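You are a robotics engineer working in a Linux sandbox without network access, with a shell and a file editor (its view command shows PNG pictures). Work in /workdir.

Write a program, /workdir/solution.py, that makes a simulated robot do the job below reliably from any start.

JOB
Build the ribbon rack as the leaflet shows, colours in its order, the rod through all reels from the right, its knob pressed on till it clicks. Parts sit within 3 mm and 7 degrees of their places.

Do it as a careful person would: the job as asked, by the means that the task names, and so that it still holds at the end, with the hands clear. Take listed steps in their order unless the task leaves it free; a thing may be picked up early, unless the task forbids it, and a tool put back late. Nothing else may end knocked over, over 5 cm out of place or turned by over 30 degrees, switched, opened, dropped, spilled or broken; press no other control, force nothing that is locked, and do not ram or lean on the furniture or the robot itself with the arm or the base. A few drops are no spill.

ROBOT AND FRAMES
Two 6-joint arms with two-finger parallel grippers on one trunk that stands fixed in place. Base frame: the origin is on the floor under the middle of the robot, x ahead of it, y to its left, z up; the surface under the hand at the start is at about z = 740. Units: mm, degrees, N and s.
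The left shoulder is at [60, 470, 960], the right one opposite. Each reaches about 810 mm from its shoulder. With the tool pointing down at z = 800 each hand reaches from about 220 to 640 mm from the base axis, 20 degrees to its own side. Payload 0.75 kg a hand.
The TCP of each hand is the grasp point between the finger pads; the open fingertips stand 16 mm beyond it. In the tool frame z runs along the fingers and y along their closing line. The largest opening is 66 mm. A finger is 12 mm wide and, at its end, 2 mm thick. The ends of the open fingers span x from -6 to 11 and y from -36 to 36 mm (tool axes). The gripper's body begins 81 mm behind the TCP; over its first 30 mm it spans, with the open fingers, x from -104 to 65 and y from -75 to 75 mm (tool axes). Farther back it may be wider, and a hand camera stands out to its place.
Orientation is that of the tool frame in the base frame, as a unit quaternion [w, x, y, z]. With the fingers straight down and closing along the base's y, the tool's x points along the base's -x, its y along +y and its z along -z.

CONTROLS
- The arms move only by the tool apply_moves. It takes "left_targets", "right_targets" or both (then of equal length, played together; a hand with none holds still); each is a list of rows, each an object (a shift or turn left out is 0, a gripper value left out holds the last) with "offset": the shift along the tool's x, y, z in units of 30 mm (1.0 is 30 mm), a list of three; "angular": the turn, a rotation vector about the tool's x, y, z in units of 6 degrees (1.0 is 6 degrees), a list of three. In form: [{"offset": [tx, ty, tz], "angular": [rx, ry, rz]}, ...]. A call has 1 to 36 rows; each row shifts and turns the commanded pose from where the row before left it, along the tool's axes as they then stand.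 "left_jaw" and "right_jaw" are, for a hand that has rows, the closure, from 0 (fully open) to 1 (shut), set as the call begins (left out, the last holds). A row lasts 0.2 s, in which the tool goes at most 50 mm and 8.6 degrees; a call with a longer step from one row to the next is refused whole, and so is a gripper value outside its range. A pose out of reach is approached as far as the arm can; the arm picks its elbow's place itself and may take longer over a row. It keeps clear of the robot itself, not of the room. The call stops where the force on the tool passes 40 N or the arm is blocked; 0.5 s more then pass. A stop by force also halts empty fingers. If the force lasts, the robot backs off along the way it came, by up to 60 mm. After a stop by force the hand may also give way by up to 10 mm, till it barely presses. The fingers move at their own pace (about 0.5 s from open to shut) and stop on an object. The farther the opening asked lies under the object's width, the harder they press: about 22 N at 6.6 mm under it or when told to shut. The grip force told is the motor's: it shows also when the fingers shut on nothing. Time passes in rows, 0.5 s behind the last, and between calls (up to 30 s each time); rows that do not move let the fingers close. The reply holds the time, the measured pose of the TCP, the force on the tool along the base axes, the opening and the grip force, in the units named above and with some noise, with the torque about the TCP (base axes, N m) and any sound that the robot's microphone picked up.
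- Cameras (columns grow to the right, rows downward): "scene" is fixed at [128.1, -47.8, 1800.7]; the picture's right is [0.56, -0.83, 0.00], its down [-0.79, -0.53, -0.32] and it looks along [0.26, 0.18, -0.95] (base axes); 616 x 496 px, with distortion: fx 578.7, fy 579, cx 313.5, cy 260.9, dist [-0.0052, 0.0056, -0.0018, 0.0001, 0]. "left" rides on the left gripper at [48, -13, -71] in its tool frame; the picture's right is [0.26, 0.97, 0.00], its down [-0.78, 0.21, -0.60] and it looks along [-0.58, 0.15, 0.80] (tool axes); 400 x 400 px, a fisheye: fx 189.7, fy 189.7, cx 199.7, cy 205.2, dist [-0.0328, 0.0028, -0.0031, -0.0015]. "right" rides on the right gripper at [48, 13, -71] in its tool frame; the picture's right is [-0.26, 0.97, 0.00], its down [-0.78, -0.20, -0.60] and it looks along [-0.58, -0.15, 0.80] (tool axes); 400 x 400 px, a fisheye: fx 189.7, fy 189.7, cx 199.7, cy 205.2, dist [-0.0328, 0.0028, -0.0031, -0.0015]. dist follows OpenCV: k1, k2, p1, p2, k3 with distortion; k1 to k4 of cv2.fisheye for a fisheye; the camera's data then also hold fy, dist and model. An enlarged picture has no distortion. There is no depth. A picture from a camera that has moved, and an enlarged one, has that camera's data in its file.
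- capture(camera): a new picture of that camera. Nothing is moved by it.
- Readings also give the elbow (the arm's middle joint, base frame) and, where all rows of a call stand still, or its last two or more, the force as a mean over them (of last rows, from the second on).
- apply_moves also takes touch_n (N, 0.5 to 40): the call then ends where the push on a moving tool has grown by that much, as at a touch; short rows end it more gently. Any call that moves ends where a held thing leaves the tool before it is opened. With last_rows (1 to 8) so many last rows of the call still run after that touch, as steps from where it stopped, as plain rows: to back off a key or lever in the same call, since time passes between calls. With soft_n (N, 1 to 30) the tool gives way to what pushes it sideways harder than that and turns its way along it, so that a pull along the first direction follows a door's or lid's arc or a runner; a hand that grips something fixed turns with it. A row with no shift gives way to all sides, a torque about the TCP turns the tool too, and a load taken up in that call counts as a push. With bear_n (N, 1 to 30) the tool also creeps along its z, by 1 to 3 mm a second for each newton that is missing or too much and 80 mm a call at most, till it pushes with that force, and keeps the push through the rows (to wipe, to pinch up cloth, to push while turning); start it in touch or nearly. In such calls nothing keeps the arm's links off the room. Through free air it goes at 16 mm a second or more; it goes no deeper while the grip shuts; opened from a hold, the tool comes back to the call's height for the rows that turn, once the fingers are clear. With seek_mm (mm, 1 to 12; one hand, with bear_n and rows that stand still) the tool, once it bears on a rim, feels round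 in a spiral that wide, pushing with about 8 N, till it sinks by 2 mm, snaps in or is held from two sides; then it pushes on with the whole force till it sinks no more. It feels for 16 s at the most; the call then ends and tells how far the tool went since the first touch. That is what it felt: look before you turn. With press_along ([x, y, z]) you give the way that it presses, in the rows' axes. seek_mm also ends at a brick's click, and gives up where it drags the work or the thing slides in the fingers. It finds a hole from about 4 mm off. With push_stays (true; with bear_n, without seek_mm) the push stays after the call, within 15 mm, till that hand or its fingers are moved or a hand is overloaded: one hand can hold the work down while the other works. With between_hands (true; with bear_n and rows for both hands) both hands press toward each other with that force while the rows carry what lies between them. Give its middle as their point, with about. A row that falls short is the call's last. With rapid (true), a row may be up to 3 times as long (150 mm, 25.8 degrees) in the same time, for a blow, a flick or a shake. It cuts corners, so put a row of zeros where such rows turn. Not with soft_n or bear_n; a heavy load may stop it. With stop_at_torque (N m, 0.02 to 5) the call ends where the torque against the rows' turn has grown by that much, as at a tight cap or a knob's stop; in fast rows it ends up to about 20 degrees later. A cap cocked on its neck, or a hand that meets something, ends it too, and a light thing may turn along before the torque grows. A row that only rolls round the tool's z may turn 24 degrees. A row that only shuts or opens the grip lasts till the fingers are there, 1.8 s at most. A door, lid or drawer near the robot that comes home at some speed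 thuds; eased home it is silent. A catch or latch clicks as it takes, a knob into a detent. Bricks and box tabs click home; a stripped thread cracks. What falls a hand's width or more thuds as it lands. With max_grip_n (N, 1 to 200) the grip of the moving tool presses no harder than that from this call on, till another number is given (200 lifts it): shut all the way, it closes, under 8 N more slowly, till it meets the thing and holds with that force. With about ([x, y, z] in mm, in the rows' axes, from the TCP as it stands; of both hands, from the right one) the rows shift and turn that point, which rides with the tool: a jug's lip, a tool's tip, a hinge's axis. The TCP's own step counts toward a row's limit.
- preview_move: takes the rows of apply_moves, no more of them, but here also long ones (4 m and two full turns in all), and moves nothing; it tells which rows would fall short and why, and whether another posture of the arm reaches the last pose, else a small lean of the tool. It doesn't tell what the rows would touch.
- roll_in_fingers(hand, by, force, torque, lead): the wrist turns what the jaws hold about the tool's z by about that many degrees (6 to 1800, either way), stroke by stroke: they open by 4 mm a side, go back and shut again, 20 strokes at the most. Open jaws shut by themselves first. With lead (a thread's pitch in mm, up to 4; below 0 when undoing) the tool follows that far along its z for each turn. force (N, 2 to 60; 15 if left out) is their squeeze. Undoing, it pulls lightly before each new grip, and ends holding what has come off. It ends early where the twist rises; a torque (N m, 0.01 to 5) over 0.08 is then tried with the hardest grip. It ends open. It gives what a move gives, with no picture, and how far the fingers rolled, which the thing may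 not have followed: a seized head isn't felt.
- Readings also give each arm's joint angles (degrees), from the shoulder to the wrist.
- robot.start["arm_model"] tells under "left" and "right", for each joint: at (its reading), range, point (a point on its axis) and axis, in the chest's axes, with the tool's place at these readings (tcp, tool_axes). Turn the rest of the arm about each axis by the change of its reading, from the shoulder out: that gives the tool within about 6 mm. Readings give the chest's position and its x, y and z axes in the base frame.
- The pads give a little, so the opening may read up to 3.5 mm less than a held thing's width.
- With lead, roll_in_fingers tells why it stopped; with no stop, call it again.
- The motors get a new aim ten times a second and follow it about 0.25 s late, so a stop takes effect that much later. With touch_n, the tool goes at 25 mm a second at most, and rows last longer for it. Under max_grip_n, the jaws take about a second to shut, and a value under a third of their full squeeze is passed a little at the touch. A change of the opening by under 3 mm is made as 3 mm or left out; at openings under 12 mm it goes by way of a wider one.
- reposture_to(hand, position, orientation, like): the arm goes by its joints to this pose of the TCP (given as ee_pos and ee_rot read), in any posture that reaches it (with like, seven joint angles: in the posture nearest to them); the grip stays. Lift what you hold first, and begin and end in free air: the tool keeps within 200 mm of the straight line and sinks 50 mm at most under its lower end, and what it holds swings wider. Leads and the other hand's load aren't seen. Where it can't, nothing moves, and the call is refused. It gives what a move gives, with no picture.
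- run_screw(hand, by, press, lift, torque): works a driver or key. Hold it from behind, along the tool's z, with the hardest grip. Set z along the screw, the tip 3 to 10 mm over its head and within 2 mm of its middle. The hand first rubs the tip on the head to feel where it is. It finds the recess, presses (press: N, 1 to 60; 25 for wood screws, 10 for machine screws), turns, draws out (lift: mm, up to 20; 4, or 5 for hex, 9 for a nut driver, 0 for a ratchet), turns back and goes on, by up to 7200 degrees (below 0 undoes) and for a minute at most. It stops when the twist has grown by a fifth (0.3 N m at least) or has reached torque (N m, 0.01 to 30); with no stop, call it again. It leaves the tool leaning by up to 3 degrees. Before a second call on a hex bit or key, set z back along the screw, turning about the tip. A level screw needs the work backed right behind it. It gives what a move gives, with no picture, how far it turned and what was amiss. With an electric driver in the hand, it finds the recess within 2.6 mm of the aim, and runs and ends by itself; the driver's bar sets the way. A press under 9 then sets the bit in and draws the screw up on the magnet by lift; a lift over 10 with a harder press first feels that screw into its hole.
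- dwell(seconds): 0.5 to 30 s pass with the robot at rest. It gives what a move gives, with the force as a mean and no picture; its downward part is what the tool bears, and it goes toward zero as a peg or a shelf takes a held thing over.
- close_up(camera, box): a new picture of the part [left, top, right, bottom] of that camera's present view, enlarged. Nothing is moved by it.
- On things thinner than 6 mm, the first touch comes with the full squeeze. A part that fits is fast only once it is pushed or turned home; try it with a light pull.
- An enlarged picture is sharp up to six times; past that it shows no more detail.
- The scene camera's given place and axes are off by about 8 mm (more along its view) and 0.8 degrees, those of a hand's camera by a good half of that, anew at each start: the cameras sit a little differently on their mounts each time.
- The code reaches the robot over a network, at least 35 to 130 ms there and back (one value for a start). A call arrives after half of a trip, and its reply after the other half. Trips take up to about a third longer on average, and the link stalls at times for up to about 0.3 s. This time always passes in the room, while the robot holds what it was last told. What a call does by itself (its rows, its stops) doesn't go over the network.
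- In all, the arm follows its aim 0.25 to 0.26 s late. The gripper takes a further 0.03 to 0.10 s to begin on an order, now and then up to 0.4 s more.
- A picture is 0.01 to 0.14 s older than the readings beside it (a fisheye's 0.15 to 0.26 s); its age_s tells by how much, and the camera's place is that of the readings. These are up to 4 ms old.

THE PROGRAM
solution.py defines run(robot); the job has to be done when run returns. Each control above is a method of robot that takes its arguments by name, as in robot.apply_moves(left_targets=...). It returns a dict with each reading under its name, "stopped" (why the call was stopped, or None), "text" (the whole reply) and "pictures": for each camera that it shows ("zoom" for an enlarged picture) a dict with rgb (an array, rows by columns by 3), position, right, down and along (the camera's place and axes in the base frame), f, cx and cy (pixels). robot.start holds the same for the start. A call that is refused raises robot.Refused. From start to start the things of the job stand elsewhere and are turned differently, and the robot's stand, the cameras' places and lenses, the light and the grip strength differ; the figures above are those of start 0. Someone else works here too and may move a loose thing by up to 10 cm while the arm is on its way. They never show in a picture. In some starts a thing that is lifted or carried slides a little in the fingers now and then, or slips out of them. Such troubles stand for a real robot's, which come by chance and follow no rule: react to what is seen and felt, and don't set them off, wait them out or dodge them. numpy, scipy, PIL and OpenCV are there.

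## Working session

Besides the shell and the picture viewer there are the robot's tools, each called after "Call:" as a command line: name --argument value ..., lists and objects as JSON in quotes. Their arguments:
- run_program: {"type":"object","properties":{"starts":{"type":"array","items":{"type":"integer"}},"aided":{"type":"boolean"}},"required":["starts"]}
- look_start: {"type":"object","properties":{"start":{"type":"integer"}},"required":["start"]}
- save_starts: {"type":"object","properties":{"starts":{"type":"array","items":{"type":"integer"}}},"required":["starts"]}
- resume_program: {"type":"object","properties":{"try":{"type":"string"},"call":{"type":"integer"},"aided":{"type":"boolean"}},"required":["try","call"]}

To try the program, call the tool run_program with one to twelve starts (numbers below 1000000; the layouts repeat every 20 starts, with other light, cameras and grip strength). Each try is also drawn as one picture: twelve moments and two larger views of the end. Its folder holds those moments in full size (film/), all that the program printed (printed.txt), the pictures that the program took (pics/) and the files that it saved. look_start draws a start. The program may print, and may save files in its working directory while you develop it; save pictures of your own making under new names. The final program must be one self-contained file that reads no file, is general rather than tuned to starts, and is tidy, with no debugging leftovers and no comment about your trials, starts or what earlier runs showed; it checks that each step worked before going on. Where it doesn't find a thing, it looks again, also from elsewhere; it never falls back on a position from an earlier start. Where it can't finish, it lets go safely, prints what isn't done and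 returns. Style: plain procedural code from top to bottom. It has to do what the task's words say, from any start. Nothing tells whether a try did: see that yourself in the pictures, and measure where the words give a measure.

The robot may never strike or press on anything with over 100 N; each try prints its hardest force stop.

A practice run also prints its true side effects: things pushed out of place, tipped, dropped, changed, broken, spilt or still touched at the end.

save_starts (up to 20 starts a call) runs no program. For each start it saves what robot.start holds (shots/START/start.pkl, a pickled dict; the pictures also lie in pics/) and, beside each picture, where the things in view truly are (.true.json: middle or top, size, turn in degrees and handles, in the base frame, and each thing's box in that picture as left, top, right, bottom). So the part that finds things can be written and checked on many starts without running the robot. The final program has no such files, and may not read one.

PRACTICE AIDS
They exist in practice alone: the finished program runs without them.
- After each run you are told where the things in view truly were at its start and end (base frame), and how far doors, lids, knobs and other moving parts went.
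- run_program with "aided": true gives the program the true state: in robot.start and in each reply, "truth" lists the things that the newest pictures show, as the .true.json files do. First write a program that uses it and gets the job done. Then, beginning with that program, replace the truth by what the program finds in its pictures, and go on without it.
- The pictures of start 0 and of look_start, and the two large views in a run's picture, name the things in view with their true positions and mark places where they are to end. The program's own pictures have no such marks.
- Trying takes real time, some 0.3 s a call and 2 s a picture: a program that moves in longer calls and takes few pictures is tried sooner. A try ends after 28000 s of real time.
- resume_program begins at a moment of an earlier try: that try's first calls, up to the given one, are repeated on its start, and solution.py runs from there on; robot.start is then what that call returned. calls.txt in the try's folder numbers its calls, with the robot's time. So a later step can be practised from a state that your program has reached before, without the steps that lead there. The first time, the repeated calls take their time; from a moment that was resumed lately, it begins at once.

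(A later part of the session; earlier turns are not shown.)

```bash
cd /workdir/dev; cat src/move.py src/grip.py
```

```text
# ---------------------------------------------------------------- moving
# The joints sag under their load and stick until the command leads them by their friction, so
# each command carries that lead.

class Trouble(Exception):
    """A step did not go as planned."""


def lead_of(hand, q):
    """The lead (radians) that each joint needs against its load, and against its friction."""
    T, points, axes = chain(hand, q)
    weights = [(2, (points[1] + points[2]) / 2, 7.8), (4, (points[2] + points[3]) / 2, 7.8),
               (6, points[3] + 80 * T[:3, 2], 6.9)]
    load = sum(np.sum(np.cross(at - points, -EZ * newtons) * axes, axis=1) * (np.arange(6) < last)
               for last, at, newtons in weights) / 1000
    sag = -load * [0, 0.162, 0.14, 0.8, 0.45, 0]
    friction = np.array([0.06, 0.1, 0.1, 0.16, 0.16, 0.16]) + np.abs(load) * [0, 0.095, 0.11, 0, 0, 0]
    return np.radians(sag), np.radians(friction)


def reading_for(w, hand, T):
    """The joint readings at which the tool truly has the pose T."""
    return joints_for(hand, T @ inv(w["value"][hand]))[0] - w["value"][hand + " joints"]


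def room_at(hand, T):
    """How many mm of reach are left at a tool pose; below 0 where it is out of reach."""
    q, left = joints_for(hand, T)
    inside = np.degrees(np.minimum(q - JOINT_RANGE[:, 0], JOINT_RANGE[:, 1] - q)) - [6, 4, 8, 8, 6, 12]
    return min(left - 3, 3 * inside[[0, 1, 3, 4, 5]].min(), 3 * (np.degrees(q[4]) - 15), 3 * (168 - np.degrees(q[2])))


def rows_through(w, hand, aims):
    rows = []
    for T in aims:
        d = six(inv(w["aim"][hand]) @ T)
        n = int(max(np.linalg.norm(d[:3]) / 48, np.degrees(np.linalg.norm(d[3:])) / 8.3)) + 1
        start = w["aim"][hand]
        for k in range(1, n + 1):
            step = six(inv(w["aim"][hand]) @ start @ small(d * k / n))
            rows.append({"offset": (step[:3] / 30).tolist(), "angular": (np.degrees(step[3:]) / 6).tolist()})
            w["aim"][hand] = w["aim"][hand] @ small(step)
    return rows


def anchor(w, hand):
    """Commands the pose that the hand has, so that the commanded pose is known again."""
    q = w["joints"][hand] + lead_of(hand, w["joints"][hand])[0]
    T = chain(hand, q)[0]
    try:
        take_reply(w, w["robot"].reposture_to(hand=hand, position=T[:3, 3].tolist(), orientation=to_quat(T[:3, :3]),
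                                              like=w["reply"][hand + "_joint angles"]))
    except w["robot"].Refused:
        T = w["read"][hand]
    w["aim"][hand] = T


def command(w, joints, **options):
    """Plays lists of commanded joint angles, one list for each hand that moves."""
    rows = {hand: rows_through(w, hand, [chain(hand, q)[0] for q in qs]) for hand, qs in joints.items()}
    count = max(len(r) for r in rows.values())
    for first in range(0, count, 36):
        targets = {hand + "_targets": (r + [{"offset": [0, 0, 0]}] * count)[first:min(first + 36, count)]
                   for hand, r in rows.items()}
        take_reply(w, w["robot"].apply_moves(**targets, **options))
        why = w["reply"]["stopped"]
        if why:
            for hand in joints:
                anchor(w, hand)
            raise Trouble(why)


def commanded(w, hand):
    return joints_for(hand, w["aim"][hand])[0]


def led(w, hand, path):
    """Commands that take the joints along a path of readings."""
    last, result = w["joints"][hand], []
    sag, friction = lead_of(hand, last)
    strain = np.clip((commanded(w, hand) - last - sag) / friction, -1, 1)
    for q in path:
        sag, friction = lead_of(hand, q)
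        strain = np.clip(strain + (q - last) / np.radians(0.06), -1, 1)
        result.append(q + sag + strain * friction)
        last = q
    return result


def glide(hand, start, goal, stride):
    """Tool poses from one to another. In a wide swing the wrist goes straight and its joints turn evenly."""
    qa, qb = joints_for(hand, start)[0], joints_for(hand, goal)[0]
    twist = rotvec(start[:3, :3].T @ goal[:3, :3])
    swing = max(np.abs(qb - qa)[3:].max(), np.linalg.norm(twist))
    n = int(max(np.linalg.norm(goal[:3, 3] - start[:3, 3]) / stride, np.degrees(swing) / 7.5)) + 1
    poses = []
    for s in np.arange(1, n + 1) / n:
        T = pose(start[:3, 3] + s * (goal[:3, 3] - start[:3, 3]), start[:3, :3] @ rot(s * twist))
        if swing > 0.8:
            T[:3, :3] = chain(hand, qa + s * (qb - qa))[0][:3, :3]
            T[:2, 3] += HAND * (T[:2, 2] - start[:2, 2] - s * (goal[:2, 2] - start[:2, 2]))
        poses.append(T)
    return poses


def track(hand, start, goals, stride):
    """Tool poses, one a row, through the goals, with a pause at each."""
    poses = []
    for goal in goals:
        poses += glide(hand, poses[-1] if poses else start, goal, stride) + [goal]
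    return poses


def jaw_option(hand, width):
    return {} if width is None else {hand + "_jaw": float(np.clip(1 - width / 66, 0, 1))}


def follow(w, hand, poses, width=None):
    if min(room_at(hand, T) for T in poses) < min(-2, room_at(hand, where(w, hand))):
        raise Trouble("a place is out of the %s hand's reach" % hand)
    command(w, {hand: led(w, hand, [reading_for(w, hand, T) for T in poses])}, **jaw_option(hand, width))


def move(w, hand, goals, speed=60.0, width=None):
    follow(w, hand, track(hand, where(w, hand), goals, 0.2 * speed), width)


def set_jaw(w, hand, width):
    command(w, {hand: [commanded(w, hand)] * 4}, **jaw_option(hand, width))


def raised(T, mm):
    return shift(z=mm) @ T


def drawn_in(hand, T):
    """The pose, moved level towards the shoulder as far as its reach asks for."""
    inward = unit((SHOULDER[hand] - T[:3, 3] + HAND * T[:3, 2]) * [1, 1, 0])
    while -150 < joints_for(hand, T)[1] < 8:
        T = pose(2 * inward) @ T
    return T


def lifted(hand, T, mm):
    """The pose raised by so many mm, or by as many as the arm allows."""
    poses = (drawn_in(hand, raised(T, z)) for z in np.linspace(mm, 0, 12))
    return next((U for U in poses if room_at(hand, U) > 0), T)


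def travel(w, hand, goal, width=None, margin=16.0):
    """Goes to a pose in free air, no higher than the things on the way ask for."""
    start, others = where(w, hand), in_the_way(w, hand)
    wide = max(opening(w, hand), width or 0)

    def free(T):
        bodies = load_of(w, hand, T, wide)
        return min(gap(bodies, others, margin), over_table(bodies))

    limits, best = (free(start) - 1.5, free(goal) - 1.5), (-np.inf, None)
    for rise in (0, 12, 25, 40, 55, 70, 90, 115, 145):
        level = max(start[2, 3], goal[2, 3]) + rise
        vias = [lifted(hand, T, level - T[2, 3]) for T in (start, goal)]
        poses = track(hand, start, [T for T, end in zip(vias, (start, goal)) if T[2, 3] > end[2, 3] + 1] + [goal], 30)
        worst = min(room_at(hand, T) for T in poses) - min(0, room_at(hand, start))
        for a, b in zip([start] + poses, poses):
            for T in glide(hand, a, b, 10):
                need = min(limit + 0.5 * np.linalg.norm(T[:2, 3] - end[:2, 3]) for limit, end in zip(limits, (start, goal)))
                worst = min(worst, free(T) - min(need, margin - 1))
            if worst < best[0]:
                break
        if worst > best[0]:
            best = (worst, poses)
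        if worst >= 0:
            break
    if best[0] < -8:
        raise Trouble("the %s hand has no free way" % hand)
    follow(w, hand, best[1], width)


def miss(w, hand, goal, point):
    """How far a point of the tool is from where it is at the goal (mm), and the turn left (radians)."""
    here = where(w, hand)
    return apply(goal, point) - apply(here, point), rotvec(goal[:3, :3] @ here[:3, :3].T)


def settle(w, hand, goal, frame, limits, point=PINCH, degrees=1.2, tries=8):
    """Works a point of the tool to within limits (mm along a frame's axes) of its goal, in small steps
    of as few joints as will do. The wrist, which moves in jumps, is left alone while it can be."""
    scale = frame[:3, :3].T / np.array(limits, float)[:, None]
    for left in range(tries, -1, -1):
        off, twist = miss(w, hand, goal, point)
        turned = np.degrees(np.linalg.norm(twist)) > degrees
        if np.abs(scale @ off).max() < 1 and not turned:
            return True
        if not left:
            return False
        q = w["joints"][hand]
        T, points, axes = chain(hand, q)
        levers = np.cross(axes, apply(T, point) - points)
        step = np.zeros(6)
        if turned:
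            step = reading_for(w, hand, goal) - q
            step[np.abs(step) < np.radians([0.04, 0.1, 0.1, 0.25, 0.25, 0.25])] = 0
        else:
            for group in ([0], [2], [0, 2], [1], [0, 1], [1, 2], [0, 1, 2]):
                A = scale @ levers[group].T
                amounts = np.linalg.solve(A.T @ A + 2e3 * np.eye(len(group)), A.T @ scale @ off)
                if np.abs(scale @ off - A @ amounts).max() < 0.7 or len(group) == 3:
                    step[group] = amounts
                    break
        sag, friction = lead_of(hand, q)
        aim, way = commanded(w, hand), np.sign(step)
        strain = np.maximum(way * (aim - q - sag), 0.7 * friction)
        command(w, {hand: [np.where(way != 0, q + sag + way * strain + 0.75 * step, aim)] * 2})


# ---------------------------------------------------------------- gripping
# A grip is the tool's pose in the frame of a thing. A span is the thing's thickness between the
# fingers, and how far they open to take it.

SPANS = {"base": (42, 58), "end": (9, 25), "divider": (4, 20), "reel": (55, 66), "rod": (24, 42), "knob": (24, 44),
         "bar": (12, 25)}
EDGEWISE = {"end": (7.5, 14.5), "divider": (60, 66)}
GRIP_SLIP = spread_of([0.8, 0.2, 0.8], [0.6, 2.5, 0.6])
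ROLLS = [turn(EX, a) for a in range(0, 360, 10)]
FLIPS = [shift(), turn(EZ, 180)]
SYMMETRY = {"end": [shift()], "divider": FLIPS, "rod": ROLLS, "knob": ROLLS,
            "reel": [F @ R for F in FLIPS for R in ROLLS], "bar": [F @ R for F in FLIPS for R in ROLLS[::9]]}


def tool_turn(yaw, tilt):
    """The tool pointing down and then tipped towards yaw; the camera is on the side it is tipped away from."""
    return turn(EZ, yaw) @ turn(EY, 180 - tilt)


def grip_at(point, yaw, tilt):
    return shift(*point) @ tool_turn(yaw, tilt) @ shift(*-PINCH)


def span(name, grip):
    kind = kind_of(name)
    return EDGEWISE[kind] if kind in EDGEWISE and abs(grip[0, 1]) < 0.7 else SPANS[kind]


def above(T, mm):
    """A tool pose backed off from what lies between its fingers, as nearly upwards as they allow."""
    up = EZ - T[2, 1] * T[:3, 1]
    return pose(mm * unit(up - (1 - np.linalg.norm(up)) * T[:3, 2])) @ T


def lost(w, name):
    """Notes that a thing has to be looked for, and returns the trouble to raise."""
    forget(w, name)
    w["lost"].append(name)
    return Trouble("the %s is not where it was" % name)


def look(w, hand, points, names, margin=0.08):
    """Takes a picture of some points and tells which of the things named it shows."""
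    view = snap(w, hand, points, margin)
    return [observe(w, hand, [view], name) for name in names]


def expect(w, hand, points, names, margin=0.08):
    """Takes a picture that has to show the last thing named. Else the first that it lacks is lost."""
    seen = look(w, hand, points, names, margin)
    if not seen[-1]:
        raise lost(w, names[seen.index(False)])


def blocking(w, hand, T):
    """The share of the table that an arm hides from the scene camera."""
    joints = np.vstack([chain(hand, joints_for(hand, T)[0])[1][1:4], T[:3, 3]])
    eye = where(w, "scene camera")[:3, 3]
    arm, rays = np.linspace(joints[:-1], joints[1:], 6).reshape(-1, 3) - eye, WORKTOP[::37] - eye
    return np.mean(np.linalg.norm(np.cross(rays[:, None], arm), axis=2).min(axis=1) < 75 * np.linalg.norm(rays, axis=1))


def park(w, hand):
    """Takes a hand out of the way, unless it holds the rod."""
    outer, inner = (shift(x, y * SIDE[hand], 1060) @ tool_turn(yaw * SIDE[hand], 0) for x, y, yaw in ((215, 530, 20), (110, 270, -70)))
    goal = inner if blocking(w, hand, inner) < blocking(w, hand, outer) - 0.12 else outer
    if held(w, hand) != "rod" and np.linalg.norm((where(w, hand) - goal)[:3, 3]) > 60:
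        travel(w, hand, goal, None if held(w, hand) else 66)


def viewpoints(w, hand, point, distance=125, also=()):
    """Free tool poses from which a hand's camera sees a point, the plainest postures first."""
    others = in_the_way(w, hand) + list(also)
    poses = [shift(*point) @ tool_turn(yaw, tilt) @ shift(-15, 0, -distance)
             for yaw in range(-180, 180, 20) for tilt in (-20, 0, 20, 40)]
    poses = [T for T in poses if min(room_at(hand, T), room_at(hand, raised(T, 30))) > 8 and gap(load_of(w, hand, T, 66), others) >= 30]
    return sorted(poses, key=lambda T: np.abs(joints_for(hand, T)[0] - [0, 0, 0, 0, 1.2, 0])[3:].sum())


def watch(w, hand, point, direction, also=(), distances=(135, 170)):
    """Takes a hand's camera to where it sees a point most nearly along a direction."""
    poses = [T for distance in distances for T in viewpoints(w, hand, point, distance, also)]
    if not poses:
        raise Trouble("the %s hand has no place to look from" % hand)
    travel(w, hand, max(poses, key=lambda T: unit(point - apply(T, w["mount"][hand][:3, 3])) @ unit(direction)), 66)


def calibrate(w, hand):
    """Learns a hand's errors from its own fingers and from a large thing seen in several postures."""
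    if not look(w, hand, apply(where(w, hand), box_corners((0, 10), (-36, 36), (-15, 16))), [hand])[0]:
        raise Trouble("the %s camera does not show the fingers" % hand)
    for name in ("base", "stand", "rest", "cradle"):
        poses, used = viewpoints(w, hand, where(w, name)[:3, 3] + 15 * EZ) if name in w["things"] else [], []
        if len(poses) > 5:
            break
    else:
        raise Trouble("the %s hand has nothing to take its bearings from" % hand)
    for _ in range(4):
        wrists = [joints_for(hand, T)[0][3:] * [1.5, 2, 0.7] for T in poses]
        k = int(np.argmax([min((np.linalg.norm(q - u) for u in used), default=0) for q in wrists]))
        travel(w, hand, poses[k], 66, margin=30)
        used.append(wrists[k])
        expect(w, hand, corners_of(w, name), [name], 0.12)
    w["calibrated"].append(hand)


def ready(w, hand):
    """Gets the other hand out of the way. Tells whether this hand's errors were learnt before; if not, learns them."""
    park(w, other_hand(hand))
    if hand in w["calibrated"]:
        return True
    calibrate(w, hand)
    return False


def firm(w, hand, thickness):
    return max(1.0, thickness - 6) < opening(w, hand) < thickness + 4


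def check_grip(w, hand):
    name = held(w, hand)
    if name and not firm(w, hand, span(name, inv(w["value"][name]))[0]):
        hang(w, name, None, where(w, name), spread_of(5, 5))
        lost(w, name)
        raise Trouble("the %s has slipped out of the fingers" % name)


def slip_of(w, name):
    """How a thing may shift between the fingers, in the thing's own frame."""
    A = seen_from(shift(*-PINCH) @ w["value"][name])
    return A @ GRIP_SLIP @ A.T


def see_held(w, camera, view, name):
    """Finds how a thing now sits in the fingers."""
    for size, least in ((0.5, 0.35 if kind_of(name) == "divider" else 0.45), (8, 0.35), (40, 0.4)):
        loosen(w, name, size * slip_of(w, name))
        if observe(w, camera, [view], name, least):
            return
    raise Trouble("the camera does not show the %s in the fingers" % name)


def grasp(w, hand, name, grip, limits=(1.5, 1.2, 1.5), twin=np.eye(4)):
    """Closes a hand on a thing. The twin is the turn, one that leaves the thing looking the same,
    in whose frame the grip is given."""
    thickness, width = span(name, grip)
    names = [w["parent"][name], name] if w["parent"][name] else [name]
    travel(w, hand, above(where(w, name) @ twin @ grip, 45), width)
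    expect(w, hand, corners_of(w, name), names, 0.2)
    move(w, hand, [above(where(w, name) @ twin @ grip, mm) for mm in (33, 0)])
    look(w, hand, corners_of(w, name), names, 0.2)
    settle(w, hand, where(w, name) @ twin @ grip, where(w, hand), limits)
    set_jaw(w, hand, 0)
    if not firm(w, hand, thickness):
        raise lost(w, name)
    hang(w, name, hand, between(w, hand, name) @ twin, spread_of(0.5, 0.5))


def release(w, hand, parent=None):
    name = held(w, hand)
    width = span(name, inv(w["value"][name]))[1]
    hang(w, name, parent, between(w, parent, name), spread_of(1.5, 1.5))
    set_jaw(w, hand, width)


def jostle(w, name, mm=1.0, degrees=0.6):
    """Allows for a thing having slid on the table."""
    loosen(w, name, upright_spread(where(w, name), mm, 0.02, 0.01, degrees))


def carrying(w, hand, T):
    """The tool pose at which the thing in a hand has the pose T."""
    return T @ inv(w["value"][held(w, hand)])


def ease(hand, T, width, others):
    """How well a hand gets to a pose among other things: 23 at best, below 0 where it is cramped."""
    if T[2, 2] > -0.45:
        return -1000.0
    room = min(room_at(hand, T), room_at(hand, above(T, 45)))
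    if room < 0:
        return room - 100
    bodies = gripper(T, width)
    return min(room / 2, 8) + 3 * min(gap(bodies, others, 5), over_table(bodies[:4]) + 2, over_table(bodies[4:]) - 1) - 2 * abs(T[2, 1])


def easiest(hand, name, T, grip, others):
    """The ease of a grip on a thing at the pose T, and the twin that gives it."""
    width = span(name, grip)[1]
    return max(((ease(hand, T @ S @ grip, width, others), S) for S in SYMMETRY[kind_of(name)]), key=lambda option: option[0])
```

```bash
cd /workdir/dev; cat src/find.py src/handle.py
```

```text
# ---------------------------------------------------------------- finding things
# A colour is its brightness and its two colour differences, each against the table's, and how far
# its brightness may stray.

COLOURS = {"pink": (0.08, 0.35, 0.06, 0.35), "wood": (-0.25, 0.21, 0.3, 0.4), "gold": (-0.2, 0.22, 0.42, 0.4),
           "brown": (-0.55, 0.31, 0.25, 0.3), "black": (-0.85, 0.02, 0, 0.35), "white": (0.3, 0.015, 0.04, 0.17),
           "grey": (0, 0, 0, 0.3), "red": (-0.4, 1.1, 0.3, 0.4), "yellow": (-0.05, 0.19, 0.77, 0.4),
           "green": (-0.34, -0.54, 0.11, 0.4), "blue": (-0.34, -0.33, -0.5, 0.4), "purple": (-0.23, 0.39, -0.31, 0.4)}
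RIBBONS = ["red", "yellow", "green", "blue", "purple"]
COLOURS_OF = {"leaflet": ["white"], "base": ["pink"], "knob": ["black"], "bar": ["brown"], "rod": ["gold"], "reel": RIBBONS}
BACKGROUND = np.array([(x, y, TABLE) for x in range(550, 900, 10) for y in range(-300, 400, 10)])
STABLE = {"end": [shift(), turn(EY, 90), turn(EY, -90), turn(EX, 90), turn(EX, -90), turn(EX, 180)],
          "divider": [shift(), turn(EY, 90), turn(EX, 90)], "reel": [shift(), turn(EY, 90)],
          "knob": [turn(EY, 90), turn(EY, -90), shift()], "rod": [turn(EY, -2.6)]}


def stable_lies(kind, step):
    """The ways in which a thing can lie on a level surface, with its middle at the origin."""
    yaws = np.arange(-130, -50, step) if kind == "leaflet" else np.arange(0, 360, step)
    return [turn(EZ, yaw) @ lie @ pose(-BODIES[kind]["centre"]) for lie in STABLE.get(kind, [shift()]) for yaw in yaws]


def tumbled_lies(kind, step):
    """The ways in which a fallen part can lean on other things."""
    most = 20 if kind in ("rod", "bar") else 88
    return [turn(EZ, yaw) @ turn(EY, pitch) @ turn(EX, roll) @ pose(-BODIES[kind]["centre"])
            for pitch in np.arange(-most if kind in ("end", "knob", "rod") else 0, most, step)
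            for yaw in np.arange(0, 360, step / np.cos(np.radians(pitch)))
            for roll in (np.arange(0, 360, step) if kind in ("end", "divider") else [0])]


def against_table(view, back):
    """A picture's colours, taken against the table's."""
    pixels = project(view, apply(back, WORKTOP[::7]))
    seen = sample(view["layers"], pixels[in_picture(view, pixels)][None])[0]
    return view["layers"] - np.median(seen[seen[:, 0] >= np.percentile(seen[:, 0], 40)], axis=0)


def likeness(layers, colours):
    """How much each pixel looks like one of the colours, from 0 to 1."""
    misfits = []
    for light, a, b, stray in (COLOURS[colour] for colour in colours):
        hue = 0.06 + 0.25 * np.hypot(a, b)
        misfits.append(np.sum(((layers - [light, a, b]) / [stray, hue, hue]) ** 2, axis=-1))
    return cv2.GaussianBlur((1 / (1 + np.min(misfits, axis=0) ** 2)).astype(np.float32), (0, 0), 1)


def relief(w):
    """How high the known things stand over each spot of the worktop."""
    top = np.zeros(len(WORKTOP))
    for name in set(w["things"]) - {"leaflet", *(held(w, hand) for hand in SIDE)}:
        back = inv(where(w, name))
        for planes, _, _ in shape_of(name)["solids"]:
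            rate = planes[:, :3] @ back[:3, 2]
            rate[np.abs(rate) < 1e-6] = 1e-6
            levels = -(apply(back, WORKTOP) @ planes[:, :3].T + planes[:, 3]) / rate
            high, low = levels[:, rate > 0].min(axis=1), levels[:, rate < 0].max(axis=1)
            top = np.where(high > low, np.maximum(top, high), top)
    return top.reshape(WORKTOP_CELLS)


def map_at(chart, points):
    """The values that a map of the worktop has under some points."""
    cells = np.rint((points[..., :2] - WORKTOP[0, :2]) / 5).astype(int)
    return chart[np.clip(cells[..., 0], 0, chart.shape[0] - 1), np.clip(cells[..., 1], 0, chart.shape[1] - 1)]


def unexplained(w, camera, view):
    """Which pixels show nothing that is known already, and the edges that nothing known accounts for."""
    back, clear = inv(where(w, camera + " camera")), np.ones(view["light"].shape, np.float32)
    hands = [load_of(w, hand, where(w, hand))[:len(FINGERS) if hand == camera else None] for hand in SIDE]
    for body, T in standing(w) + hands[0] + hands[1]:
        seen = apply(back @ T, body["skin"])
        seen = seen[seen[:, 2] > 0.3 * np.linalg.norm(seen, axis=1)]
        if len(seen) > 2:
            cv2.fillConvexPoly(clear, cv2.convexHull(project(view, seen).astype(np.int32)), 0)
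    known = np.zeros((8,) + clear.shape, np.uint8)
    for name in w["things"]:
        T = back @ where(w, name)
        points, tangents, _ = visible_edges(view, shape_of(name), T, screens(w, camera, name))
        pixels, normals, _ = linearise(view, T, points, tangents)
        for k in (-1, 0, 1):
            known[(direction_bins(normals) + k) % 8, *np.rint(pixels[:, ::-1].T).astype(int)] = 1
    return clear, edge_maps(view, 5, [1 - cv2.dilate(layer, np.ones((5, 5), np.uint8)) for layer in known])


def probes(view, shape, T, count=48):
    """Points on the edges that a shape at T shows (with their directions in the picture), just inside
    its outline, and just outside."""
    eye = inv(T)[:3, 3]
    points, tangents, _ = outline(shape, eye)
    some = np.random.default_rng(0).permutation(len(points))[:8 * count]
    some = some[~hidden(points[some], eye, shape["solids"])]
    points, tangents = points[some], tangents[some]
    aside = np.cross(points - eye, tangents)
    aside *= np.resize([1, -1, 1.7, -1.7, 2.6, -2.6], len(aside))[:, None] / (np.linalg.norm(aside, axis=1, keepdims=True) + 1e-9)
    inner, outer = points + 3.5 * aside, points + 5.5 * aside
    inner = inner[hidden(2 * inner - eye, eye, shape["solids"], 0)]
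    outer = outer[~hidden(2 * outer - eye, eye, shape["solids"], 4)]
    normals = linearise(view, T, points[:count], tangents[:count])[1]
    return points[:count], direction_bins(normals), inner[:count], outer[:count]


def mean_under(view, seen, image, *layer):
    """The mean of an image under each row of points (camera frame)."""
    pixels = project(view, seen)
    inside = in_picture(view, pixels, 0)
    columns, rows = np.rint(np.moveaxis(pixels, 2, 0) * inside).astype(int)
    return (image[(*layer, rows, columns)] * inside).sum(axis=1) / np.maximum(inside.sum(axis=1), 0.7 * seen.shape[1] + 1)


def likely_poses(view, back, shape, skin, lies, spots, heights, shade, clear, edges):
    """The poses, each a lie set down over a spot, in which a shape best covers its colour and lies on edges."""
    rise = -apply(lies[0], skin)[:, 2].min() + map_at(heights, spots)
    filling, around = shade * (0.6 + 0.4 * clear), shade * clear
    spots = spots[mean_under(view, apply(back, spots + np.outer(rise, EZ))[:, None], cv2.dilate(cv2.blur(filling, (5, 5)), np.ones((9, 9)))) > 0.2]
    found, tiles = [], np.unique(spots[:, :2] // 200, axis=0, return_inverse=True)[1].ravel()
    for tile in np.unique(tiles):
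        for lie in lies:
            near, feet = spots[tiles == tile], apply(lie, skin)
            near[:, 2] += (map_at(heights, near[:, None] + feet) - feet[:, 2]).max(axis=1)
            on, bins, inner, outer = probes(view, shape, back @ pose(near.mean(axis=0)) @ lie)
            on, inner, outer = (apply(back, near)[:, None] + apply(lie, p) @ back[:3, :3].T for p in (on, inner, outer))
            score = (mean_under(view, inner, filling) - 0.8 * mean_under(view, outer, around)) * (0.2 + mean_under(view, on, edges, bins))
            found += [(score[k], pose(near[k]) @ lie) for k in np.argsort(-score)[:2]]
    return found


def best_fit(w, camera, view, name, parent, options, shape=None, aside=np.inf, least=0.35):
    """Tries a thing in several poses, each with its spread, and keeps the one that the picture shows best."""
    merits = []
    for T, spread in options:
        hang(w, name, parent, T, spread)
        fit = match(w, camera, [view], name, shape, aside)
        merits.append(fit["match"] - 0.003 * np.linalg.slogdet(spread)[1] if fit else -np.inf)
    hang(w, name, parent, *options[int(np.argmax(merits))])
    return observe(w, camera, [view], name, least, shape, aside)


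def sight(w, camera, name, shape, colours, was):
    """Seeks a thing in a wide picture and checks the likeliest places, and the pose that it last had,
    in enlarged ones. Returns the picture that showed it."""
    kind, body = kind_of(name), body_of(name)
    ground = BACKGROUND if kind == "leaflet" else WORKTOP
    view = snap(w, camera, np.vstack([WORKTOP, ground + body["half"][2] * 2 * EZ]), 0)
    for other in ("stand", "base", "rest"):
        if other in w["things"]:
            observe(w, camera, [view], other, 0.45)
    back, step = inv(where(w, camera + " camera")), np.clip(650 / np.linalg.norm(body["half"]), 4, 20)
    scene = (relief(w), likeness(against_table(view, back), colours), *unexplained(w, camera, view))
    skin = np.unique(np.vstack([shape["corners"], body["skin"][::5]]).round(1), axis=0) if name in SEAT else body["skin"][:8]
    options = [(score + 0.03, T, True) for score, T in likely_poses(view, back, shape, skin, stable_lies(kind, step), ground, *scene)]
    fallen = name in SEAT and was is not None
    if fallen:
        spots = ground[np.linalg.norm((ground - apply(was, body["centre"]))[:, :2], axis=1) < 130]
        options += [(0.35, was, False)]
        options += [(score, T, False) for score, T in likely_poses(view, back, shape, skin, tumbled_lies(kind, 1.2 * step), spots, *scene)]
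    options = sorted((option for option in options if option[0] > 0.2), key=lambda option: -option[0])[:400]
    flip = pose(body["centre"]) @ turn(EZ, 180) @ pose(-body["centre"])
    for _ in range(4):
        if not options:
            break
        middle, tries = apply(options[0][1], body["centre"]), []
        here = [np.linalg.norm(apply(T, body["centre"]) - middle) < 45 for _, T, _ in options]
        for (_, T, stable), near in zip(options, here):
            if near and len(tries) < (20 if fallen else 4) and all(np.abs(apply(T, skin) - apply(U, skin)).max() > 9 for U, _ in tries):
                level = stable and name != "leaflet" and (over_table([(body, T)]) < 1 or name == "bar")
                tries += [(U, upright_spread(U, 60, *((0.3, 0.1) if level else (6, 1 if stable else 7)), 0.6 * step, body["centre"]))
                          for U in (T, T @ flip)[:1 if name == "leaflet" else 2]]
        options = [option for option, near in zip(options, here) if not near]
        zoom = snap(w, camera, apply(tries[0][0], shape["corners"]), 0.025 if camera == "scene" else 0.1)
        if best_fit(w, camera, zoom, name, None, tries, shape, 8, 0.47) and not any(
                np.linalg.norm(middle_of(w, other) - middle_of(w, name)) < 8 for other in w["things"] if other != name):
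            return zoom
        forget(w, name)
    return None


def cameras(w, near, direction):
    """The scene camera, and then the free hands' cameras as they are taken over the table."""
    for hand in SIDE:
        park(w, hand)
    yield "scene"
    points = [np.array([x, y, TABLE]) for x in (290, 440) for y in (-330, -110, 110, 330)]
    for point in [near] + sorted(points, key=lambda point: np.linalg.norm(point - near)):
        hand = "left" if point[1] > -20 else "right"
        if not held(w, hand) and viewpoints(w, hand, point, 210):
            park(w, other_hand(hand))
            watch(w, hand, point, direction, distances=(210,))
            yield hand


def confirm(w, name):
    """Looks at a fallen part from two sides. Tells whether it is there."""
    point = middle_of(w, name)
    hand = max(SIDE, key=lambda hand: len(viewpoints(w, hand, point, 170)) * (not held(w, hand)))
    ready(w, hand)
    seen = []
    for side in (1, -1):
        watch(w, hand, point, where(w, name)[:3, 0] * side * [1, 1, 0] + [0.3, 0.3 * side, -1.3])
        around = [other for other in ("stand", "base", "cradle", "rest") if np.linalg.norm(middle_of(w, other) - point) < 170]
        seen.append(look(w, hand, corners_of(w, name), around + [name], 0.25)[-1])
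    return any(seen)


def find(w, name):
    """Looks for a thing, with all that stands on it, until a camera shows it. Returns that camera and its picture."""
    load = [other for other in w["parent"] if w["parent"][other] == name]
    shape = joined([(shape_of(name), np.zeros(3))] + [(shape_of(other), w["value"][other][:3, 3]) for other in load])
    colours = [c for other in [name] + load for c in w["colour"].get(other) or COLOURS_OF.get(kind_of(other), ["wood"])]
    was = where(w, name) if name in w["value"] else None
    near = np.array([370, 0, TABLE] if was is None else [*middle_of(w, name)[:2], TABLE])
    forget(w, name)
    for camera in cameras(w, near, [1 if name == "leaflet" else 0.2, 0, -1]):
        view = sight(w, camera, name, shape, colours, was)
        if view and (was is None or name not in SEAT or confirm(w, name)):
            w["things"] += load
            return camera, view
        forget(w, name)
    raise Trouble("no camera shows the " + name)


def ribbons_at(w, camera, view, patches):
    """The ribbon colour of each of five patches of points in the room."""
    back = inv(where(w, camera + " camera"))
    hues = [sample(view["layers"], project(view, apply(back, patch))[None])[0, :, 1:] for patch in patches]
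    fits = np.array([[np.mean(hue @ unit(COLOURS[colour][1:3]) > 0.85 * np.linalg.norm(hue, axis=1) + 0.02)
                      for colour in RIBBONS] for hue in hues])
    order = linear_sum_assignment(-fits)[1]
    if fits[np.arange(5), order].min() < 0.2:
        raise Trouble("the ribbons' colours cannot be made out")
    return [RIBBONS[k] for k in order]


def map_table(w):
    """Maps how far each spot lies inside what is surely table: what looks like it, and what lies between the things."""
    view, back = snap(w, "scene", WORKTOP, 0), inv(where(w, "scene camera"))
    bare = mean_under(view, apply(back, WORKTOP)[:, None], likeness(against_table(view, back), ["grey"])) > 0.3
    fence = ConvexHull(np.vstack([corners_of(w, name)[:, :2] for name in w["things"]])).equations
    table = bare | ((WORKTOP[:, :2] @ fence[:, :2].T + fence[:, 2]).max(axis=1) < 0)
    table = cv2.morphologyEx(table.reshape(WORKTOP_CELLS).astype(np.uint8), cv2.MORPH_CLOSE, np.ones((5, 5), np.uint8))
    w["table"] = 5 * cv2.distanceTransform(np.pad(table, 1), cv2.DIST_L2, 3)[1:-1, 1:-1]


def survey(w):
    """Finds all the things, and reads the order of the colours from the leaflet's view from above."""
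    w["things"] = []
    camera, view = find(w, "leaflet")
    stripes = [[on_leaflet(66 + 18.4 * k + dx, up) for dx in (-2, 0, 2) for up in range(40, 62, 3)] for k in range(5)]
    order = ribbons_at(w, camera, view, apply(where(w, "leaflet"), stripes))
    in_slot, on_rails = spread_of([0.3, 0.7, 0.1], [0.1, 0.4, 0.3]), spread_of([1.5, 0.4, 0.3], [0.01, 0.5, 1])
    for name, x in zip(("end 0", "divider 3", "divider 2", "divider 1", "divider 0", "end 1"), range(-100, 101, 40)):
        believe(w, name, shift(x, 0, 6), in_slot, "stand")
    places = [shift(x, 0, 38) for x in range(-108, 109, 54)]
    for name, T in zip(REELS, places):
        believe(w, name, T, on_rails, "cradle")
    believe(w, "rod", shift(70, 30, 20), spread_of([3, 2, 0.3], [0.01, 0.2, 1.5]), "rest")
    find(w, "base")
    camera, view = find(w, "stand")
    for name in ("end 0", "end 1"):
        best_fit(w, camera, view, name, "stand", [(w["value"][name] @ turn(EZ, a), in_slot) for a in (0, 180)])
    camera, view = find(w, "cradle")
    bands = [apply(where(w, "cradle") @ T, ring(0, 0, 0, 27.5, 48)[6:19]) for T in places]
    for colour, T in zip(ribbons_at(w, camera, view, bands), places):
        hang(w, REELS[order.index(colour)], "cradle", T, on_rails)
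    w["colour"] = {name: [colour] for name, colour in zip(REELS, order)}
    camera, view = find(w, "rest")
    observe(w, camera, [view], "rod")
    find(w, "bar")
    find(w, "knob")
    map_table(w)


# ---------------------------------------------------------------- shifting loose parts about

GRIPS = {"end": [grip_at((0, 0, 66), 90, tilt) for tilt in (22, 28, 34, 16, 40)],
         "divider": [grip_at((0, 0, 62), 90, tilt) for tilt in (22, 28, 34, 16, 40)],
         "reel": [grip_at((0, 0, 1), 0, tilt) for tilt in (8, 14, 0, -8)],
         "reel 0": [grip_at((3, 0, 1), 0, tilt) for tilt in (-5, 0, 5, 10)],
         "reel 4": [grip_at((-3, 0, 1), 0, tilt) for tilt in (15, 20, 10)],
         "rod": [grip_at((9, 0, 0), 180, tilt) for tilt in (25, 15, 35)],
         "knob": [turn(EY, -90) @ grip_at((0, 0, 2), 0, tilt) for tilt in (42, 38, 34, 55, 62)],
         "bar": [grip_at((0, 0, 2.5), 0, tilt) for tilt in (15, 25, 5, 35)]}


def fitting_grips(name):
    """The hand that fits a part, and the grips that it can do that with, the best first."""
    return "right" if name in ("rod", "bar") else "left", GRIPS.get(name) or GRIPS[kind_of(name)]


def any_grips(kind):
    """All the ways to hold a part: plates by the rim, or edgewise with the fingertips level with their far face."""
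    if kind in EDGEWISE:
        centre, half = BODIES[kind]["centre"], BODIES[kind]["half"]
        rim = [shift(*centre + (half - 14) * turn(EX, a)[:3, 2]) @ turn(EX, a) @ grip_at((0, 0, 0), yaw, 0)
               for a in range(0, 360, 15) for yaw in (90, -90)]
        y, z = (-42.25, 72.3) if kind == "end" else (0, 44)
        return rim + [grip_at((side * (half[0] - 7.4 * np.cos(np.radians(tilt - 45))), y, z), 90 - 90 * way * side, way * tilt)
                      for tilt in (45, 52, 38, 70, 90) for side in (1, -1) for way in (1, -1)]
    point, back = 9 * EX * (kind == "rod"), 2.5 * (kind == "bar")
    return [grip_at(point, yaw, tilt) @ shift(z=-back) for tilt in sorted(np.arange(-180, 180, 7.5), key=lambda t: abs(t - 15)) for yaw in (0, 180)]


def free_places(w, name, others):
    """Poses in which a part can lie on free spots of the table, the roomiest and nearest first."""
    body, middle = body_of(name), middle_of(w, name)
    spots = WORKTOP[np.all(WORKTOP[:, :2] % 20 == 0, axis=1) & (map_at(w["table"], WORKTOP) > 20)]
    reach = ARM_REACH - np.min([np.linalg.norm(spots + HAND * EZ - shoulder, axis=1) for shoulder in SHOULDER.values()], axis=0)
    room = np.array([gap([(BODIES["knob"], pose(spot))], others, 70) for spot in spots])
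    spots, places = spots[np.argsort(0.06 * np.linalg.norm(spots - middle, axis=1) - np.minimum(room, 2 * reach))], []
    for _ in range(14):
        for spot in spots[:1]:
            places += [raised(pose(spot) @ lie, -apply(lie, body["skin"])[:, 2].min()) for lie in stable_lies(kind_of(name), 30)]
            spots = spots[np.linalg.norm(spots - spot, axis=1) > 65]
    return [T for T in places if map_at(w["table"], apply(T, body["skin"])).min() > 0 and gap([(body, T)], others, 15) > 12]


def plan_shift(w, name, others, handy):
    """The first of the fewest moves, each a grip and a place, after which a part lies handy."""
    holder, places = w["parent"][name], free_places(w, name, others)
    holds = [(hand, grip) for grip in any_grips(kind_of(name)) for hand in SIDE if held(w, hand) in (None, name)]
    if holder in SIDE:
        queue = [(holder, inv(w["value"][name]), None, None)]
    else:
        around = standing(w, (name,))
        options = [(*easiest(hand, name, where(w, name), grip, around), hand, grip) for hand, grip in holds]
        queue = [(hand, grip, twin, None) for score, twin, hand, grip in sorted(options, key=lambda o: -round(o[0] / 3)) if score > 0]
    for hand, grip, twin, first in queue:
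        width = span(name, grip)[1]
        reached = [ease(hand, T @ grip, width, others) > 12 for T in places]
        for T in (T for T, ok in zip(places, reached) if ok):
            move_on = first or (hand, grip, twin, T)
            if handy(T):
                return move_on
            usable = [ease(h, T @ g, span(name, g)[1], others) > 12 for h, g in holds]
            queue += [(*hold, None, move_on) for hold, ok in zip(holds, usable) if ok]
            holds = [hold for hold, ok in zip(holds, usable) if not ok]
        places = [T for T, ok in zip(places, reached) if not ok]
    raise Trouble("no hand can lay the %s where it is handy" % name)


def put_down(w, hand, T):
    name = held(w, hand)
    travel(w, hand, raised(carrying(w, hand, T), 25))
    check_grip(w, hand)
    see_held(w, hand, snap(w, hand, corners_of(w, name), 0.1), name)
    move(w, hand, [raised(carrying(w, hand, T), 7)], 30)
    settle(w, hand, raised(carrying(w, hand, T), 7), shift(), (4, 4, 3), degrees=1)
    move(w, hand, [raised(carrying(w, hand, T), -1.5)], 20)
    release(w, hand)
    hang(w, name, None, T, upright_spread(T, 3, 0.3, 0.1, 2))
    move(w, hand, [above(where(w, hand), 45)])
    expect(w, hand, corners_of(w, name), [name], 0.15)


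def shift_part(w, name, taken=()):
    """Puts a part down elsewhere or another way up, on its way to lying handy for the hand that fits it."""
    fitter, grips = fitting_grips(name)
    others = standing(w, (name,)) + list(taken)
    hand, grip, twin, T = plan_shift(w, name, others, lambda T: any(easiest(fitter, name, T, g, others)[0] > 15 for g in grips))
    if held(w, hand) != name:
        ready(w, hand)
        grasp(w, hand, name, grip, (1.5, 0.8, 0.8), twin)
        move(w, hand, [raised(where(w, hand), 30)], 40)
    put_down(w, hand, T)
```

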